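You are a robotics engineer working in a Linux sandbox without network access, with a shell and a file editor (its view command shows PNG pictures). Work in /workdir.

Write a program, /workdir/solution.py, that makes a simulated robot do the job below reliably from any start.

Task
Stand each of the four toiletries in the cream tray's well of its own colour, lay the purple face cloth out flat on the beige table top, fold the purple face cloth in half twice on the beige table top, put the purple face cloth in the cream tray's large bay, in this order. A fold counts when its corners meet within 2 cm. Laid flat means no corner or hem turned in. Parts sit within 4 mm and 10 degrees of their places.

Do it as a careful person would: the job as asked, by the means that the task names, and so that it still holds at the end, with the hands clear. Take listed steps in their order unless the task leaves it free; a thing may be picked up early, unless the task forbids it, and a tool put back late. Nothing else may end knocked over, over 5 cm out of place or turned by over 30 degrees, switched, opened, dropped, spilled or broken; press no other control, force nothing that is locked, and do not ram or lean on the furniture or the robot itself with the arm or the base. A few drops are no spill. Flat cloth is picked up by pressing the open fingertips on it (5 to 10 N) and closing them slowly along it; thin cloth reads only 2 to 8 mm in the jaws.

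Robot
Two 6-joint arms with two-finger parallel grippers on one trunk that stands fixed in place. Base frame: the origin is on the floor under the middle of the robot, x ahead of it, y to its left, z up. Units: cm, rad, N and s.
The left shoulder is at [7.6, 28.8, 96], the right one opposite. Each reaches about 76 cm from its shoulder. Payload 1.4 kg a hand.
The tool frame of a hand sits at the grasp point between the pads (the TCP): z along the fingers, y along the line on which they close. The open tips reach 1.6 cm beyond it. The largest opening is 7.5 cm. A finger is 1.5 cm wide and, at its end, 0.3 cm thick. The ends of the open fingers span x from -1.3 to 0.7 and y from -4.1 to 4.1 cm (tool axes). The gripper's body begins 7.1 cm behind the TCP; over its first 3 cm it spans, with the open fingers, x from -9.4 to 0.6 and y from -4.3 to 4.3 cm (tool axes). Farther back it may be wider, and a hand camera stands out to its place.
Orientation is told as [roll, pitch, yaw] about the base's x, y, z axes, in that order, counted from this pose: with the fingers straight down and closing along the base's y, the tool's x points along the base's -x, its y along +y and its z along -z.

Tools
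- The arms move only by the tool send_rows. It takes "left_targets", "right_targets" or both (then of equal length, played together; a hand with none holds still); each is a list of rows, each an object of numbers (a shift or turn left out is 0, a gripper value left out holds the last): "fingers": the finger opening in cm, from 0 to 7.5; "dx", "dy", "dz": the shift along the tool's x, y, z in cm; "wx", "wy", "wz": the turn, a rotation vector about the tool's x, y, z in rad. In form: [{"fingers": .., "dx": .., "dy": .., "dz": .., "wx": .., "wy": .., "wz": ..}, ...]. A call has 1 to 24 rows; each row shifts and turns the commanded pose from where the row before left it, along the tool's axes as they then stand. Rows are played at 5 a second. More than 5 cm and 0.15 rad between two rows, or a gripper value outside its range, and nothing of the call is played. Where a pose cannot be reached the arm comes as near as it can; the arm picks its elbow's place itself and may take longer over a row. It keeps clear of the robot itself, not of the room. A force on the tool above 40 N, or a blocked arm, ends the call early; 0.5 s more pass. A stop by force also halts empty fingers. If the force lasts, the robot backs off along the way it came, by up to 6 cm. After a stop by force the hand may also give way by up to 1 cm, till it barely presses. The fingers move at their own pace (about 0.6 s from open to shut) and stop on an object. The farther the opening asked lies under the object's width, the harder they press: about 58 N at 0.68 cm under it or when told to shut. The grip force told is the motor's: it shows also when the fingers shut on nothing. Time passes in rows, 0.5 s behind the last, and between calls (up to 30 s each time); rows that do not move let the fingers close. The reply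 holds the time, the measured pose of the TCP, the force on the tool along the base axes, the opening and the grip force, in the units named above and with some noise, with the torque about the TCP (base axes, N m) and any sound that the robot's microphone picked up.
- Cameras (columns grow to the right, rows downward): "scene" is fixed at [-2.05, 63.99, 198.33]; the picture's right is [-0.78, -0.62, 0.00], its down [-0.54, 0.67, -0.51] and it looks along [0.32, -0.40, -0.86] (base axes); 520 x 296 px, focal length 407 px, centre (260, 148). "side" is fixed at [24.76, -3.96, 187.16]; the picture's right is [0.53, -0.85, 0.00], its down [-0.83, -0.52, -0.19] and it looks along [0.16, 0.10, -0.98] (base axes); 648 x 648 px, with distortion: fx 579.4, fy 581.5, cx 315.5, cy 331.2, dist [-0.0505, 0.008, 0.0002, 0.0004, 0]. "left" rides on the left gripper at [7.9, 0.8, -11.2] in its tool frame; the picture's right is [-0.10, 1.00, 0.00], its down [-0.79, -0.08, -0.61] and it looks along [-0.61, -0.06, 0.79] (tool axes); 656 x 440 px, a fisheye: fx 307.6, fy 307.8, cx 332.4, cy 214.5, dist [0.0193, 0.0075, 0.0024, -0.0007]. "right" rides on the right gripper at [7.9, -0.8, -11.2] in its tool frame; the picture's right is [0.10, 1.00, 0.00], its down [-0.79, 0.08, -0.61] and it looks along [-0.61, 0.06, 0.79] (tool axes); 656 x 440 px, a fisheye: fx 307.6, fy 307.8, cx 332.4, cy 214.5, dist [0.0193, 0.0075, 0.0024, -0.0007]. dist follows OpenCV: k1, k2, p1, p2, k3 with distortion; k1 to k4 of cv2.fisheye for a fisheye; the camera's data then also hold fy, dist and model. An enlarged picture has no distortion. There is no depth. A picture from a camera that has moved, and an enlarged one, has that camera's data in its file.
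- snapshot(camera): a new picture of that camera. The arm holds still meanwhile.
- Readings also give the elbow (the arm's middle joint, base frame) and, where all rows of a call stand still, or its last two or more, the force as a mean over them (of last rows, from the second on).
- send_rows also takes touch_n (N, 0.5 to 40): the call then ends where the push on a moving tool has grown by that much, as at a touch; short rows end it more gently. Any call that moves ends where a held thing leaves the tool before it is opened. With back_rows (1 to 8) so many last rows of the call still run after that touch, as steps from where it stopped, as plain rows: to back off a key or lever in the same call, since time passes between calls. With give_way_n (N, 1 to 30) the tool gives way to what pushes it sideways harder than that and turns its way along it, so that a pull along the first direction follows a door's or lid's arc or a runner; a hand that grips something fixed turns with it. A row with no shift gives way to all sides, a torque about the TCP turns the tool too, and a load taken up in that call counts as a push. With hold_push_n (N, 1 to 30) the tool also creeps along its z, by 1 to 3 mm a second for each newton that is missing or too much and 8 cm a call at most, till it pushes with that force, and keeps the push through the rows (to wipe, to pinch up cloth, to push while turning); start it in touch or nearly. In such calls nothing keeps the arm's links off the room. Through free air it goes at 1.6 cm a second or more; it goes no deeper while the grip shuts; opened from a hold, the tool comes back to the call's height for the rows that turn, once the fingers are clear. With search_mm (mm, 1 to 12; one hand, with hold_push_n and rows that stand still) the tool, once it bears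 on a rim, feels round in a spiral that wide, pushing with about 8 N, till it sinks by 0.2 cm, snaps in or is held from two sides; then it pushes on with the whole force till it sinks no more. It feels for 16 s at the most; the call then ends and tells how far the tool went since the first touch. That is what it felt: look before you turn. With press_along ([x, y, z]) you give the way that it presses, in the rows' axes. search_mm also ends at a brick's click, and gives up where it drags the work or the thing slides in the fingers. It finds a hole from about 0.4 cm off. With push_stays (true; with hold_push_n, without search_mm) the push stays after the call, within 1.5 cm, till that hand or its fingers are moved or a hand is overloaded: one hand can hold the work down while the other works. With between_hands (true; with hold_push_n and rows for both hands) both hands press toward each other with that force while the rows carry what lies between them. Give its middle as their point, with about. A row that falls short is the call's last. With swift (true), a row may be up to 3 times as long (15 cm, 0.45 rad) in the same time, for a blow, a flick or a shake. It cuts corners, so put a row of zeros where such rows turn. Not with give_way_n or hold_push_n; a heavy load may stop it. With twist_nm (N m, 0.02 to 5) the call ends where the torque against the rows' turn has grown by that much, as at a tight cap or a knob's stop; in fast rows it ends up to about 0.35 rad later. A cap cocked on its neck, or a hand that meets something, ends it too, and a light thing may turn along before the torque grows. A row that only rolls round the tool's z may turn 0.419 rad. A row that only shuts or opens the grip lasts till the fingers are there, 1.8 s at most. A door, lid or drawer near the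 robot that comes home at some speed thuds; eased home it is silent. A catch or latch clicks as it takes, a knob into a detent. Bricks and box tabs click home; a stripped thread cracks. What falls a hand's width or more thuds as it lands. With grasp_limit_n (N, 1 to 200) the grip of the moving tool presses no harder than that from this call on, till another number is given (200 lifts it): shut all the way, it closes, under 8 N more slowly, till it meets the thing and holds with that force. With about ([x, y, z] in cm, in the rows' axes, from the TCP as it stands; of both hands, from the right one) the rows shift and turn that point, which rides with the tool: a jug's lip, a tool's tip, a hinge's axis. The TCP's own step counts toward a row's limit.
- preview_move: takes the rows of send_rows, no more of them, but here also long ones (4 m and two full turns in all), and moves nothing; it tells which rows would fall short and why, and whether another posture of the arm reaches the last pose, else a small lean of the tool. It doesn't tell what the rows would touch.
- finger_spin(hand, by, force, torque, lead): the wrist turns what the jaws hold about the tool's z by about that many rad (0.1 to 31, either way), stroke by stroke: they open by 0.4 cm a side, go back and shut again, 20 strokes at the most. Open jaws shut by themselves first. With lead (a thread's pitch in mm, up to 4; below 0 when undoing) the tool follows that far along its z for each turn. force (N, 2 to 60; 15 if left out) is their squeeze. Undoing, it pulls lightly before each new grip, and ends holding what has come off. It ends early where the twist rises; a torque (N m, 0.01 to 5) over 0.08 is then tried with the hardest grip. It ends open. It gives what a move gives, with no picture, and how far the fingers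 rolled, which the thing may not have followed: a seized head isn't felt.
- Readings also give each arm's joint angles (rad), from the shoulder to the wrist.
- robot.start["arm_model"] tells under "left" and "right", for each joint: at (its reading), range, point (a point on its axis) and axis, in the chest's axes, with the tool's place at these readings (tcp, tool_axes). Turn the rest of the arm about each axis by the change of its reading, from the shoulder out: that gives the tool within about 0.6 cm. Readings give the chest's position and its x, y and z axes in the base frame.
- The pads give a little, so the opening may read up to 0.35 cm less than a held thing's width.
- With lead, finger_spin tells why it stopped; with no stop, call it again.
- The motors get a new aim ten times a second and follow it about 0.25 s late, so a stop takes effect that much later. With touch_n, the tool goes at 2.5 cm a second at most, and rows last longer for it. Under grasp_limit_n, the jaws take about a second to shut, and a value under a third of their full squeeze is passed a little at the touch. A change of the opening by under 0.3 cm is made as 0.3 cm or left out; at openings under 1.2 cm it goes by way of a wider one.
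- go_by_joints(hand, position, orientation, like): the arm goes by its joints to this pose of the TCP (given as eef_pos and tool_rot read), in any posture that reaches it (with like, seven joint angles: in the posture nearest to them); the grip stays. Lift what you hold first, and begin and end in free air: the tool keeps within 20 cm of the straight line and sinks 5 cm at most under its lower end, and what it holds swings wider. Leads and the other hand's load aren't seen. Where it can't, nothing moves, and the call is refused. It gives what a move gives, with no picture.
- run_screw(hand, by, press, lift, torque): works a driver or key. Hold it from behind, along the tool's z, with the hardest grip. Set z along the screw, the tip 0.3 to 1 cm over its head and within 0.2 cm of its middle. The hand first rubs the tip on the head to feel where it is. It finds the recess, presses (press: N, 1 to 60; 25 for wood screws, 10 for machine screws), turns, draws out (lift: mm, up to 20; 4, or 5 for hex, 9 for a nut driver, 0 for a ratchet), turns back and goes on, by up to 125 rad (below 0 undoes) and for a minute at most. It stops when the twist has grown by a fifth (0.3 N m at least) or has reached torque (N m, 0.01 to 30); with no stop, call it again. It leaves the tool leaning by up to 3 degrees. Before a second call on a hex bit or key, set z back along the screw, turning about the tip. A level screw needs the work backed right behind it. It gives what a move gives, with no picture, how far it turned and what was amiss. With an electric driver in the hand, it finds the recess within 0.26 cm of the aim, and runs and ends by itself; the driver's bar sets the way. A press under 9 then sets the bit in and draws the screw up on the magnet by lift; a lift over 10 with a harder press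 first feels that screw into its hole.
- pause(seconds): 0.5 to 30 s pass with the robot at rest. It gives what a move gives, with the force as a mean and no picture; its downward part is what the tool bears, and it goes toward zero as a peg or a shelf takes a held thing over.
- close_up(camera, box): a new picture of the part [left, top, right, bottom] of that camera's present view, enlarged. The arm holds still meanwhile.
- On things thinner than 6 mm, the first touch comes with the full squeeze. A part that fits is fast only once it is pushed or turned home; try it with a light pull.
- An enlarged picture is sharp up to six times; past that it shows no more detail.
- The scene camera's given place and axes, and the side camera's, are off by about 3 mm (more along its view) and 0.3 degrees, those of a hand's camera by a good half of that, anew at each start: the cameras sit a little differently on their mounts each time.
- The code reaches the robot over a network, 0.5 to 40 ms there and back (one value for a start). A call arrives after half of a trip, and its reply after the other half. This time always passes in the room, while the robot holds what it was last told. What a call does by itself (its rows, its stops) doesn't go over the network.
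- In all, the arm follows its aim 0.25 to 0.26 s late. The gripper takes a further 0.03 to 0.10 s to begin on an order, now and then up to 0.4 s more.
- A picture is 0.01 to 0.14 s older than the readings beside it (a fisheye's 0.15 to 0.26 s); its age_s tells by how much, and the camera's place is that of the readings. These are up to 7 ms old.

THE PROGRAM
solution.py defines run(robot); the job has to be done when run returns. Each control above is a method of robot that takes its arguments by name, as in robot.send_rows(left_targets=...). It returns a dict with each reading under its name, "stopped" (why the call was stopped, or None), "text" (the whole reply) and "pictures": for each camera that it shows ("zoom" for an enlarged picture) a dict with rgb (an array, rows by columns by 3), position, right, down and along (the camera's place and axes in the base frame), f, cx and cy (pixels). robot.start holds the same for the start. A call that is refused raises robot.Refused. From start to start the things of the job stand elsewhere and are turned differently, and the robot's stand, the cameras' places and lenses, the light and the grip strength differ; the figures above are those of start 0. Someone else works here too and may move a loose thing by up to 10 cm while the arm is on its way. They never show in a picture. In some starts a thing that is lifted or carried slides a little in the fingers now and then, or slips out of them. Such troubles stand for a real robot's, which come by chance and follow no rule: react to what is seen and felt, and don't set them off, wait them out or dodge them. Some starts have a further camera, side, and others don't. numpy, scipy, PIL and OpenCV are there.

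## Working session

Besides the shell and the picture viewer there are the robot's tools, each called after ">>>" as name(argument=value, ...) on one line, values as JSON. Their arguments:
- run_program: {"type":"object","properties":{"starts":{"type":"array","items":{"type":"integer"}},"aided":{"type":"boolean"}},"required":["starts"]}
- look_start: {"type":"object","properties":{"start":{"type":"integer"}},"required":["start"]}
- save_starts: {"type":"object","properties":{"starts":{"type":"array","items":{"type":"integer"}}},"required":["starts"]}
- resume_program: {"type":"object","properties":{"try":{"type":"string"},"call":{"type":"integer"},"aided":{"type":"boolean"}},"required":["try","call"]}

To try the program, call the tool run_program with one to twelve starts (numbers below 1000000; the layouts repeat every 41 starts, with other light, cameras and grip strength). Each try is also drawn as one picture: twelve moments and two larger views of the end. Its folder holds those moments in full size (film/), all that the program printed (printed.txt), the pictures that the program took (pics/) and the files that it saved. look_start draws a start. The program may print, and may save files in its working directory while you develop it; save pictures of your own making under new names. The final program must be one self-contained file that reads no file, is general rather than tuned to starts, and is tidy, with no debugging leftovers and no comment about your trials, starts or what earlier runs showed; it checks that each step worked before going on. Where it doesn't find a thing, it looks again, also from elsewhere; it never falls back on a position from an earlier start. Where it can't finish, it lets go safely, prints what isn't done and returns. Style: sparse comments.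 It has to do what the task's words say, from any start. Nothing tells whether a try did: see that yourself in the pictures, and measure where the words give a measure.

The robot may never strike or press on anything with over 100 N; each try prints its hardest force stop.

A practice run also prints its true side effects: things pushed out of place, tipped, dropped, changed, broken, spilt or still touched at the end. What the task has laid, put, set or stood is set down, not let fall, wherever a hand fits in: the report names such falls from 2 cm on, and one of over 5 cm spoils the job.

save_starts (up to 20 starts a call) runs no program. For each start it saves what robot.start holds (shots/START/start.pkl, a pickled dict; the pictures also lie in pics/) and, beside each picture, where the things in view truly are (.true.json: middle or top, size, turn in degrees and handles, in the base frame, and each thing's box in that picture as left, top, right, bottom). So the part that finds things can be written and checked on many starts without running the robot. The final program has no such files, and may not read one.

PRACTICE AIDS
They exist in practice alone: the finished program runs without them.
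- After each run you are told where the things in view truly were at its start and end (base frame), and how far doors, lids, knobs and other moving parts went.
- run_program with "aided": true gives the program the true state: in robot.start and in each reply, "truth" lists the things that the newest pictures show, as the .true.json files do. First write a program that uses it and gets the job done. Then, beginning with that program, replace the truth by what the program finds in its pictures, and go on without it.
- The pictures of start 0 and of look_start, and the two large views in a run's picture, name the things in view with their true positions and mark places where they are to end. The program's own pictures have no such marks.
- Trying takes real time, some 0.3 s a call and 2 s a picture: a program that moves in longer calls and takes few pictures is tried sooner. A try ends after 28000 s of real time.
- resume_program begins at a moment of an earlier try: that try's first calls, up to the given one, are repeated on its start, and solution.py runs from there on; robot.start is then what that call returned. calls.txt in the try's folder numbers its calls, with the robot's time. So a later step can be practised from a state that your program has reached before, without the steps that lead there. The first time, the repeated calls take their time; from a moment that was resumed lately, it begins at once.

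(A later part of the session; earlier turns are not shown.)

View /workdir/view/m.png

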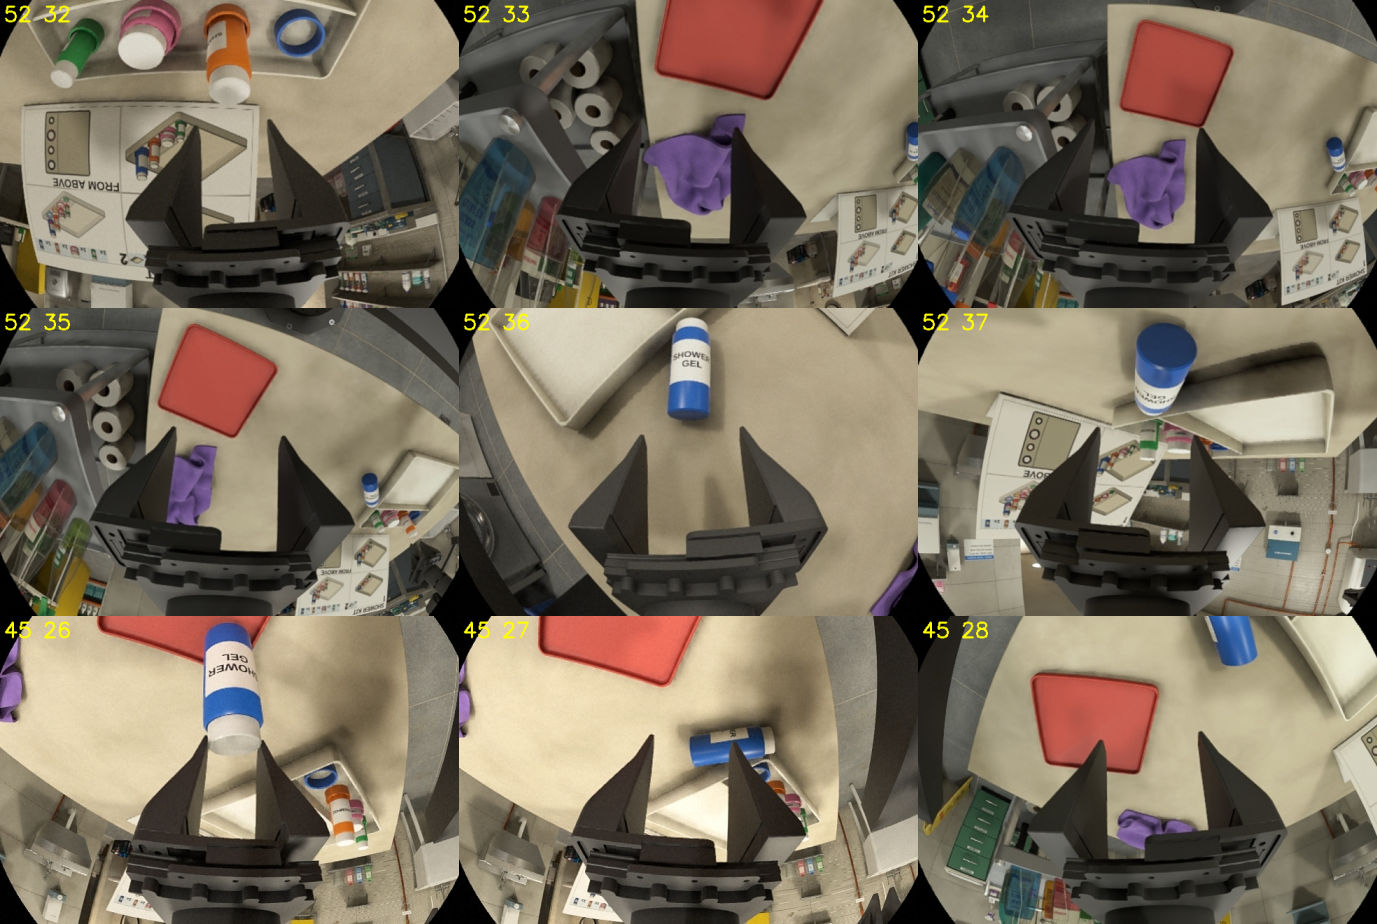

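```bash
cd /workdir && ls && wc -l src/*.py
```

```text
__pycache__
dev
mk.sh
old
pics
runs
shots
solution.py
src
start0
view
   165 src/a_geo.py
   146 src/b_view.py
   370 src/c_world.py
   125 src/d_find.py
   181 src/e_arm.py
   169 src/f_bot.py
   336 src/g_toiletries.py
   112 src/h_outline.py
   245 src/i_hands.py
   121 src/j_cloth.py
   143 src/k_fold.py
   173 src/l_job.py
   183 src/x_trace.py
    24 src/y_bottles.py
    39 src/y_flat.py
   124 src/y_fold.py
    17 src/y_full.py
    31 src/y_lab.py
  2704 total
```

```bash
cd /workdir && cat src/k_fold.py
```

```text
def near_and_far(corners):
    """A rectangle's corners as [[near left, near right], [far left, far right]]."""
    pairs = corners[np.argsort(corners[:, 0])].reshape(2, 2, 2)
    return np.array([pair[np.argsort(-pair[:, 1])] for pair in pairs])


class Folder:
    """Folds the flat cloth toward the robot, then sideways, and carries it to the bay."""
    # layers: the radius of the fold, its distance from the lower hem when the hems meet, the fingertips' last height
    FOLDS = {1: (1.0, 14.0, 76.4), 2: (1.9, 15.1, 76.8)}
    DROP = {1: 1.2, 2: 0}
    SHORT, GRIP, EXTRA, INSET, BEFORE, NEARER = 4.3, 7.2, (-0.35, 0.3), (3.0, 0.7), 6.0, 0.7
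    LIFT = [(0.5, 78), (2, 83), (4, 90)]
    LAY = [(7, 89.4), (6, 84.4), (3, 80), (1, 77.4), (0, 76.2)]

    def __init__(self, hands):
        self.hands, self.bot, self.world = hands, hands.bot, hands.world

    def arc(self, starts, ends, stops, rest=1):
        """Carries pinched cloth, {arm: (xy, yaw)}, along an arch given as (share of the way, height)."""
        self.hands.carry({arm: [self.hands.carrying(arm, lifted(xy + t * (ends[arm] - xy), z), yaw) for t, z in stops]
                          for arm, (xy, yaw) in starts.items()}, rest=rest)

    def lay_over(self, ends, corners, way, layers, extra=None):
        """Carries the held hem over to `ends` in an arch, and comes again till the fold lies midway.
        `corners` gives each hand a corner of the lower hem and the way along that hem."""
        radius, goal, low = self.FOLDS[layers]
        starts = {arm: (arm.tip[:2], facing(arm.pose[1])) for arm in ends}
        arch = [(0.05, 77.2), (0.2, 81.5), (0.4, 85), (0.58, 86), (0.78, 84.5), (0.92, 81.5), (1, low + 2.5)]
        for attempt in range(4):
            self.arc(starts, ends, arch, rest=2)
            lengths = {arm: lower_length(self.bot.look(arm), *corners[arm][:1], way, corners[arm][1], radius) for arm in ends}
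            excess = {arm: 0.0 if length is None else length - goal - (extra[arm] if extra else 0) for arm, length in lengths.items()}
            trace('lower', self.bot, lengths, {arm: (arm.tip[:2] - corners[arm][0]) @ way for arm in ends})
            if max(map(abs, excess.values())) < 0.4 or attempt == 3:
                break
            ends = {arm: end - np.clip(1.5 * excess[arm], -3, 3) * way for arm, end in ends.items()}
            arch = [(0.85, 82), (0.6, 85), (0.4, 85), (0.58, 86), (0.78, 84.5)] * int(min(excess.values()) < -0.4) + arch[-2:]
        self.arc(starts, ends, [(1, low + self.DROP[layers])])

    def first_fold_plan(self, outline):
        """({arm: (far corner, tool axes)}, the side that the second fold will lift); None if the cloth lies unhandily."""
        near, far = near_and_far(outline.box()[0])
        ahead, grips = unit((far - near).sum(0)), {}
        for arm, start, end, side in zip(self.bot.arms, far, near, (1, -1)):
            corner = outline.nearest(start, 2.0)
            if corner is None or abs(bearing(ahead)) > 0.4:
                return None
            cost, R = self.hands.pinch_axes(arm, corner.at + 1.6 * corner.inward, bearing(ahead) - side * np.pi / 4)
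            last = self.hands.reaching(arm, lifted(end + 3.5 * ahead - side * left_of(ahead), 77), facing(R))
            if not np.isfinite(cost) or last is None or arm.room(*last, self.hands.OPEN) < 0.1:
                return None
            grips[arm] = corner, R
        halved = np.r_[near, (near + far) / 2]
        plans = [(plan[0], side) for side in (0, 1) for plan in self.second_fold_plans(halved, side)]
        return (grips, min(plans)[1]) if plans else None

    def first_fold(self, outline, grips, lifted_side):
        """The upper layer is laid a little toward the side that stays, as the second fold will push it out at the other."""
        bot, hands = self.bot, self.hands
        near, far = near_and_far(outline.box()[0])
        ahead = unit((far - near).sum(0))
        hands.pinch(grips, 1.6)
        corners = {arm: (corner, -side * left_of(ahead)) for arm, corner, side in zip(bot.arms, near, (1, -1))}
        order = bot.arms[::-1] if lifted_side else bot.arms
        extra, inset = dict(zip(order, self.EXTRA)), dict(zip(order, self.INSET))
        ends = {arm: corner + (self.SHORT + 2 * extra[arm]) * ahead + inset[arm] * along for arm, (corner, along) in corners.items()}
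        self.lay_over(ends, corners, ahead, 1, extra)
        hands.release(bot.arms)
        return near

    def second_fold_plans(self, corners, side):
        """(cost, arm, place on the hem to lift, way to the other hem, that hem's corners, tool axes), the best first."""
        hands, plans = self.hands, []
        start, end = near_and_far(corners).transpose(1, 0, 2)[[side, 1 - side]]
        pin, opening, rolls, _ = hands.SCOOPS[2]
        edge, way = start[0] + self.GRIP * unit(start[1] - start[0]), unit((end - start).sum(0))
        for arm in self.bot.arms:
            for cost, R in hands.edge_axes(arm, [(edge + (pin - opening / 2) * way, way)], opening, rolls[0]):
                last = hands.reaching(arm, lifted(end.mean(0) - 3 * way, 76.8), facing(R))
                if last and math.cos(facing(R)) > 0 and arm.room(*last, 6.0) > 0.2:
                    plans.append((cost + math.acos(min(-last[1][2, 2], 1)), arm, edge, way, end, R))
        stowing = self.stow_plans(np.r_[end, ((start + end) / 2)[::-1]], end[0]) if plans else []
        return sorted([(cost + (0.5 * stowing[0][0] if stowing else 3), *rest) for cost, *rest in plans], key=lambda plan: plan[0])

    def second_fold(self, plan):
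        bot, hands = self.bot, self.hands
        _, arm, edge, way, end, R = plan
        bot.make_way(arm, edge, end[0])
        hands.scoop(arm, edge, way, R, 2)
        along = unit(end[1] - end[0])
        self.lay_over({arm: end[0] + (self.GRIP - self.NEARER) * along - self.BEFORE * way}, {arm: (end[0], along)}, -way, 2)
        hands.slip_out(arm, 3 * way, 6.0)
        return end[:1]

    def stow_plans(self, corners, open_corner):
        """(cost, arm, place on an open hem, inward, tool axes, the same for the bay with the hand's roll there), the best first."""
        hands, kit, plans = self.hands, self.world.pose('kit'), []
        pin, opening, rolls, _ = hands.SCOOPS[4]
        k, centre, bay = norm(corners - open_corner).argmin(), corners.mean(0), placed(kit, [BAY_X, 0])
        arms = [arm for arm in self.bot.arms if norm(bay - arm.kin.base) < 62]
        for arm, j, side in itertools.product(arms, (k - 1, (k + 1) % 4), (1, -1)):
            along = unit(corners[j] - corners[k])
            edge = corners[k] + 6.5 * along
            inward = left_of(along) * np.sign(left_of(along) @ (centre - edge))
            stops = [(pin - opening / 2, z, rolls[0], opening) for z in (75.5, 81)] + [(pin + s, z, rolls[1], 1) for s, z in self.LIFT]
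            taking = hands.leans(arm, edge, inward, side, stops)
            for quarter, roll in itertools.product((1, -1), rad([30, 20, 10])) if np.isfinite(taking).any() else ():
                body = toward(kit[2] + quarter * np.pi / 2)
                end = bay - 1.3 * body - (centre - edge) @ left_of(inward) * left_of(body)
                laying = hands.leans(arm, end, body, side, [(s, z, roll, 3) for s, z in self.LAY[::2] + [(-6, 76.6), (-6, 81)]])
                cost = taking[:, None] + laying + np.abs(LEANS[:, None] - LEANS) + 3 * (rolls[1] - roll) + 0.5 * (abs(inward[0]) < 0.7)
                if np.isfinite(cost.min()):
                    R, bay_R = (tool(bearing(way) + side * np.pi / 2, LEANS[i]) for way, i in zip((inward, body), divmod(cost.argmin(), len(LEANS))))
                    plans.append((cost.min(), arm, edge, inward, R, end, body, rolled(bay_R, body, roll)))
        return sorted(plans, key=lambda plan: plan[0])

    def stow(self, plan):
        """Carries the stack by an open hem, lays it out along the bay and strokes that hem flat."""
        bot, hands, kit = self.bot, self.hands, self.world.pose('kit')
        _, arm, edge, inward, R, end, body, bay_R = plan

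        def along(xy, way, axes, stops):
            return [by_tip(lifted(xy + s * way, z), axes) for s, z in stops]

        bot.make_way(arm, edge, end)
        hands.scoop(arm, edge, inward, R, 4)
        lift = along(arm.tip[:2], inward, rolled(R, inward, hands.SCOOPS[4][2][1]), self.LIFT)
        up, down = (arm.column(arm.kin.inverse(*pose)[0], np.array([95, 98, 101])) for pose in (lift[-1], *along(end, body, bay_R, self.LAY[:1])))
        over = np.linspace(up[-1], down[-1], 12)
        hands.carry({arm: lift + list(zip(*arm.kin.forward(np.r_[up[:-1], over])[:2]))}, 3.0, 2)
        bot.look(arm)
        moved = self.world.pose('kit')
        shift, turned = placed(moved, within(kit, end)) - end, wrap(moved[2] - kit[2])
        end, body, bay_R = end + shift, toward(bearing(body) + turned), turn(turned * UP) @ bay_R
        down = [(p + lifted(shift, 0), axes) for p, axes in zip(*arm.kin.forward(down[::-1])[:2])]
        hands.carry({arm: down + along(end, body, bay_R, self.LAY)}, 2.0, 1)
        trace('laid', bot, {arm: end})
        bot.play({arm: along(end, body, bay_R, [(-1, 76.3)])}, fingers=3.0, rest=2)
        bot.play({arm: along(end, body, bay_R, [(-3.5, 76.5), (-6, 76.7)])}, step=1.5)
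        bot.rise({arm: arm.pose[0][2] + 7}, step=2.5)
```

```bash
cd /workdir && cat src/i_hands.py
```

```text
LEANS = rad(np.arange(0, 41, 5))


def aimed(heading, lean, yaw):
    """Fingers leaning toward `heading`, and turned about themselves to face `yaw`."""
    return tool(heading, lean) @ turn(np.asarray(heading - yaw)[..., None] * UP)


def rolled(R, inward, roll):
    """Tool axes tipped so that the fingers point `inward` by this angle."""
    return turn(-roll * lifted(left_of(inward), 0)) @ R


def yielding(arm, xy, depth):
    """How far the soft arm slides outward when it is aimed `depth` under the table top."""
    return 0.022 * depth * (norm(xy - arm.kin.base) - 20) * unit(xy - arm.kin.base)


class ClothHands:
    """Looks at the cloth, pinches it, carries it and lets it go."""
    OPEN = 3.5
    # layers: how far in they are pinned, the opening, the hand's roll before and after, the least reading of a full hold
    SCOOPS = {2: (3.0, 5.0, rad([8, 14]), 0.35), 4: (3.8, 6.0, rad([20, 30]), 0.7)}

    def __init__(self, bot):
        self.bot, self.world = bot, bot.world

    def viewpoint(self, arm, centre, aside):
        """(cost, pose) from which this hand's camera takes in the cloth about `centre`."""
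        side = np.sign(arm.kin.base[1])
        back, shift, yaw, lean = (a.ravel() for a in np.meshgrid([22, 18, 27, 33], np.array([0, 6, 13, -6]), rad([0, 20, 40, -15]), rad([20, 30])))
        yaw = -side * (yaw + 0.012 * aside)
        R = tool(yaw, lean)
        eye = centre + np.c_[-back, side * (aside + shift)]
        p = lifted(eye, 101.0) - (R @ CAMERA) * [1, 1, 0]
        cost = np.abs(back - 22 - 25 * (lean - 0.35)) / 10 + np.abs(shift) / 10 + np.abs(yaw - bearing(centre - eye) * 0.4) + lean
        cost[(arm.room(p, R, self.OPEN, elbow=0.7) < 2) | (norm(p[:, :2] - arm.kin.base) < 17)] = np.inf
        return cost.min(), (p[cost.argmin()], R[cost.argmin()])

    def observe(self, centre, z):
        """The cloth's whole outline at the height z, looked for about `centre`; None if it is not there."""
        bot, views, target = self.bot, [], centre
        for aside in (17, 22, 13):
            options = {arm: self.viewpoint(arm, target, aside) for arm in bot.arms}
            if max(cost for cost, _ in options.values()) > 2.2:
                arm = min(bot.arms, key=lambda a: norm(target - a.kin.base))
                options = {arm: self.viewpoint(arm, target, 14 - aside)}
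                if not np.isfinite(options[arm][0]):
                    options[arm] = 0, bot.lookout(arm, target, ahead=aside)
                bot.make_way(arm, options[arm][1][0])
            bot.go({arm: pose for arm, (_, pose) in options.items()}, fingers=7.5, rest=2)
            views += [bot.look(arm) for arm in options]
            outline = Outline(views, centre, z=z)
            if not outline.found:
                return None
            trace('outline', bot, outline)
            if outline.seen.mean() > 0.93:
                break
            centre = outline.centre
            target = (centre + outline.ring[~outline.seen].mean(0)) / 2
        return outline

    def pinch_axes(self, arm, xy, yaw=None):
        """(cost, tool axes) for a pinch at `xy` with both fingertips level, facing `yaw` or the reverse if possible."""
        heading = arm.heading(xy)
        wanted = heading if yaw is None else heading + wrap(yaw - heading, np.pi)
        yaws, leans = (a.ravel() for a in np.meshgrid(wanted + rad([0, -12, 12, -25, 25, -45, 45, -70, 70]), LEANS))
        R = tool(yaws, leans)
        gap = np.min([arm.room(*by_tip(lifted(xy, z), R), self.OPEN, elbow=elbow) for z, elbow in ((74.5, 1.0), (81, 0.8))], 0)
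        cost = np.where(gap > 0.1, np.abs(yaws - wanted) + leans + 0.5 / (np.clip(gap, 0.1, 1.5) + 0.3) - 0.28, np.inf)
        return cost.min(), R[cost.argmin()]

    def edge_axes(self, arm, spots, opening, roll=0.0, ignore=()):
        """(cost, level tool axes at the first spot) for each of the two ways to close across an edge
        that passes through the spots, [(xy, inward), ...]."""
        turns, leans = np.meshgrid([np.pi / 2, -np.pi / 2], LEANS)
        gap, low = 9.0, 74.5 + opening / 2 * math.sin(roll)
        for xy, inward in spots:
            R = rolled(tool(bearing(inward) + turns, leans), inward, roll)
            for z, elbow in ((low, 1.0), (81, 0.8)):
                gap = np.minimum(gap, arm.room(*by_tip(lifted(xy, z), R), opening, ignore, elbow))
        yaws = bearing(spots[0][1]) + turns
        cost = np.where(gap > 0.1, leans + 0.25 * np.abs(wrap(yaws - arm.heading(spots[0][0]))) + 0.5 / (np.clip(gap, 0.1, 1.5) + 0.3), np.inf)
        return [(cost[k, j], tool(yaws[k, j], leans[k, j])) for j, k in enumerate(cost.argmin(0)) if np.isfinite(cost[k, j])]

    def leans(self, arm, xy, inward, side, stops):
        """What each of the LEANS costs a hand that closes across a hem and passes the stops, (way inward, height, roll, opening)."""
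        yaw, gap = bearing(inward) + side * np.pi / 2, np.full(len(LEANS), 9.0)
        for s, z, roll, opening in stops:
            if gap.max() > 0.1:
                pose = by_tip(lifted(xy + s * inward, z), rolled(tool(yaw, LEANS), inward, roll))
                gap = np.minimum(gap, arm.room(*pose, opening, elbow=1.0 if z < 80 else 0.8))
        return np.where(gap > 0.1, LEANS + 0.15 * abs(wrap(yaw - arm.heading(xy))) + 0.5 / (np.clip(gap, 0.1, 1.5) + 0.3), np.inf)

    def peek_pose(self, arm, corner, outward):
        """(cost, pose) from which the hand's camera sees a corner closely and from outside."""
        swing, away, lean, z = (a.ravel() for a in np.meshgrid(rad([0, -15, 15, -30, 30, -45, 45, -70, 70]), [3, 0, 6, -3], rad([0, 12, 24]), [81.0, 84, 88]))
        yaw = bearing(-outward) + swing
        p, R = by_tip(lifted(corner - away[:, None] * toward(yaw), z), tool(yaw, lean))
        eye = p + R @ CAMERA - lifted(corner, TABLE_Z + 1)
        cost = np.abs(swing) + 2 * np.abs(np.arctan2(norm(eye[:, :2]), eye[:, 2]) - 0.55) + (z - 81) / 15 + 0.3 * lean
        cost[arm.room(p, R, 7.5, flying=True) < 1] = np.inf
        return cost.min(), (p[cost.argmin()], R[cost.argmin()])

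    def peek(self, corners):
        """Enlarged views of corners, [(xy, outward), ...]."""
        bot, views = self.bot, []
        choices = [min(((*self.peek_pose(arm, *corner), arm) for arm in bot.arms), key=lambda choice: choice[0]) for corner in corners]
        if not all(np.isfinite(cost) for cost, _, _ in choices):
            raise Trouble('a corner cannot be looked at')
        together = len({arm for _, _, arm in choices}) == 2
        if together:
            bot.go({arm: pose for _, pose, arm in choices}, fingers=7.5, rest=2)
        for (xy, outward), (_, pose, arm) in zip(corners, choices):
            if not together:
                bot.make_way(arm, xy)
                bot.go({arm: pose}, fingers=7.5, rest=2)
            views.append(bot.enlarge(arm, lifted(xy - 2 * outward, TABLE_Z + 1), 6.0))
            trace('peek', bot, views[-1], xy, outward)
        return views

    def apart(self, poses):
        """The clearance between the two hands at these poses."""
        (a, ra), (b, rb) = (arm.balls(arm.kin.inverse(p, R)[0], self.OPEN) for arm, (p, R) in poses.items())
        return (norm(a[:, None] - b) - ra[:, None] - rb).min()

    def hover(self, spots, opening=7.5):
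        """Takes the hands over their spots, {arm: (xy, tool axes)}, and gives their views."""
        bot = self.bot
        goals = {arm: by_tip(lifted(xy, 81.0), R) for arm, (xy, R) in spots.items()}
        if len(goals) == 1:
            bot.make_way(*goals.keys(), *(g[0] for g in goals.values()))
        if any(arm.room(*pose, opening) < 0.5 for arm, pose in goals.items()):
            opening = self.OPEN
        bot.go(goals, fingers=opening, rest=2)
        return {arm: bot.look(arm) for arm in goals}

    def close_on(self, spots, opening=OPEN, depth=1.7):
        """Presses the open fingertips on the cloth and shuts them. Gives the hands that caught nothing."""
        bot = self.bot
        bot.play({arm: [by_tip(lifted(xy, 77.0), R)] for arm, (xy, R) in spots.items()}, step=2.5, fingers=opening, rest=1)
        bot.play({arm: [by_tip(lifted(xy, 75.2), R), by_tip(lifted(xy, 74.3), R), by_tip(lifted(xy - yielding(arm, xy, depth), TABLE_Z - depth), R)]
                  for arm, (xy, R) in spots.items()}, step=1.5, rest=1, press=True)
        bot.grip(spots, 0.0)
        trace('pinch', bot, spots)
        return [arm for arm in spots if arm.opening < 0.08]

    def pinch(self, corners, inset=2.0):
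        """Pinches the cloth at its corners, {arm: (corner, tool axes)}. Gives the corners as they were last seen."""
        bot, todo, corners = self.bot, list(corners), dict(corners)
        for attempt in range(4):
            spots = {arm: (corners[arm][0].at + inset * corners[arm][0].inward, corners[arm][1]) for arm in todo}
            if attempt:
                bot.play({arm: [by_tip(lifted(xy, 81.0), R)] for arm, (xy, R) in spots.items()}, fingers=7.5, rest=2)
            views = {arm: bot.look(arm) for arm in todo} if attempt else self.hover(spots)
            for arm, view in views.items():
                old, R = corners[arm]
                close = Outline([view], old.at, 16)
                corner = close.nearest(old.at, 3.0) if close.found else None
                trace('close', bot, arm, close, old, corner)
                if corner is None and not (close.found and norm(close.ring - old.at).min() < 1.5):
                    raise Trouble('the cloth has shifted')
                corners[arm] = corner or old, R
                spots[arm] = corners[arm][0].at + (inset + 0.4 * attempt) * corners[arm][0].inward, R
            todo = self.close_on(spots)
            if not todo:
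                return {arm: corner for arm, (corner, _) in corners.items()}
        raise Trouble('the fingers catch no cloth')

    def scoop(self, arm, edge, inward, R, layers):
        """Takes hold of all layers at a hem: one finger pins them while the other comes in along the table top."""
        bot, depth = self.bot, 1.5
        pin, opening, rolls, least = self.SCOOPS[layers]
        view = self.hover({arm: (edge + (pin - opening / 2) * inward, rolled(R, inward, rolls[0]))})[arm]
        shift = hem_shift(view, edge, inward)
        if shift is None:
            raise Trouble('the cloth has shifted')
        xy = edge + (shift + pin - opening / 2) * inward

        def pose(xy, z, share):
            roll = rolls[0] + share * (rolls[1] - rolls[0])
            return by_tip(lifted(xy, z + max(opening * (1 - share), 1) / 2 * math.sin(roll)), rolled(R, inward, roll))

        bot.play({arm: [pose(xy, 78.2, 0)]}, step=2.5, fingers=opening, rest=1)
        aim = xy - yielding(arm, xy, depth)
        bot.play({arm: [pose(xy, 75.4, 0), pose(xy, 74.4, 0), pose(aim, TABLE_Z - depth, 0)]}, step=1.5, rest=1, press=True)
        for share, rest in ((0.5, 1), (1.0, 2)):
            way = [pose(aim + inward * share * opening / 2, TABLE_Z - depth, share)]
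            bot.play({arm: way}, step=2.5, fingers=opening * (1 - share), rest=rest, press=True)
        trace('scoop', bot, arm, shift, R)
        if arm.opening < least:
            raise Trouble('the fingers did not get all layers')

    def reaching(self, arm, tip, yaw):
        """The pose with the fingertips at `tip`, facing `yaw`, that leans the least; None if there is none."""
        heading, leans = arm.heading(tip), np.arange(0, 1.0, 0.03)
        p, R = by_tip(tip, aimed(heading, leans, heading + np.clip(wrap(yaw - heading), -1.85, 1.85)))
        q, margin = arm.kin.inverse(p, R)
        good = (margin > 0.16) & (q[:, 2] > (0.95 if tip[2] < 80 else 0.8))
        return (p[good.argmax()], R[good.argmax()]) if good.any() else None

    def carrying(self, arm, tip, yaw):
        pose = self.reaching(arm, np.asarray(tip, float), yaw)
        if pose is None:
            raise Trouble(f'the {arm.name} hand does not reach that far')
        return pose

    def carry(self, ways, step=2.5, rest=0):
        """Moves hands that hold cloth through their poses, {arm: [pose, ...]}."""
        for _ in range(4):
            if self.bot.play(ways, step=step, rest=rest, press=True) or any(arm.opening < 0.08 for arm in ways):
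                break
            if self.bot.forced:
                raise Trouble(f'stopped with the cloth: {self.bot.stopped}')
            done = min(np.argmin([norm(p - arm.pose[0]) for p, _ in way]) for arm, way in ways.items())
            ways = {arm: way[min(done + ('short' in self.bot.stopped), len(way) - 1):] for arm, way in ways.items()}
        if any(arm.opening < 0.08 for arm in ways):
            raise Trouble('the cloth has left the fingers')

    def release(self, arms):
        self.bot.grip(arms, self.OPEN)
        self.bot.rise({arm: arm.pose[0][2] + 7 for arm in arms}, step=2.5)

    def slip_out(self, arm, way, opening):
        """Lets go of a scooped hem, drawing the lower finger from under it."""
        self.bot.move(arm, arm.pose[0] + lifted(way, 0), fingers=opening, rest=2)
        self.bot.rise({arm: arm.pose[0][2] + 7}, step=2.5)

    def let_go(self):
        """Lays down whatever a failed step has left in the fingers."""
        arms = [arm for arm in self.bot.arms if arm.opening < 2.0]
        holding = [arm for arm in arms if arm.opening >= 0.08 and arm.tip[2] > 79]
        ways = {}
        for arm in holding:
            for z in (76.0, 80.0, 88.0):
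                pose = self.reaching(arm, lifted([max(arm.tip[0] - 0.4 * (arm.tip[2] - z), 31), arm.tip[1]], z), facing(arm.pose[1]))
                if pose and arm.room(*pose, self.OPEN) > 0.3:
                    ways[arm] = [pose]
                    break
        if ways:
            self.bot.play(ways, step=2.5)
        if arms:
            self.release(arms)
```

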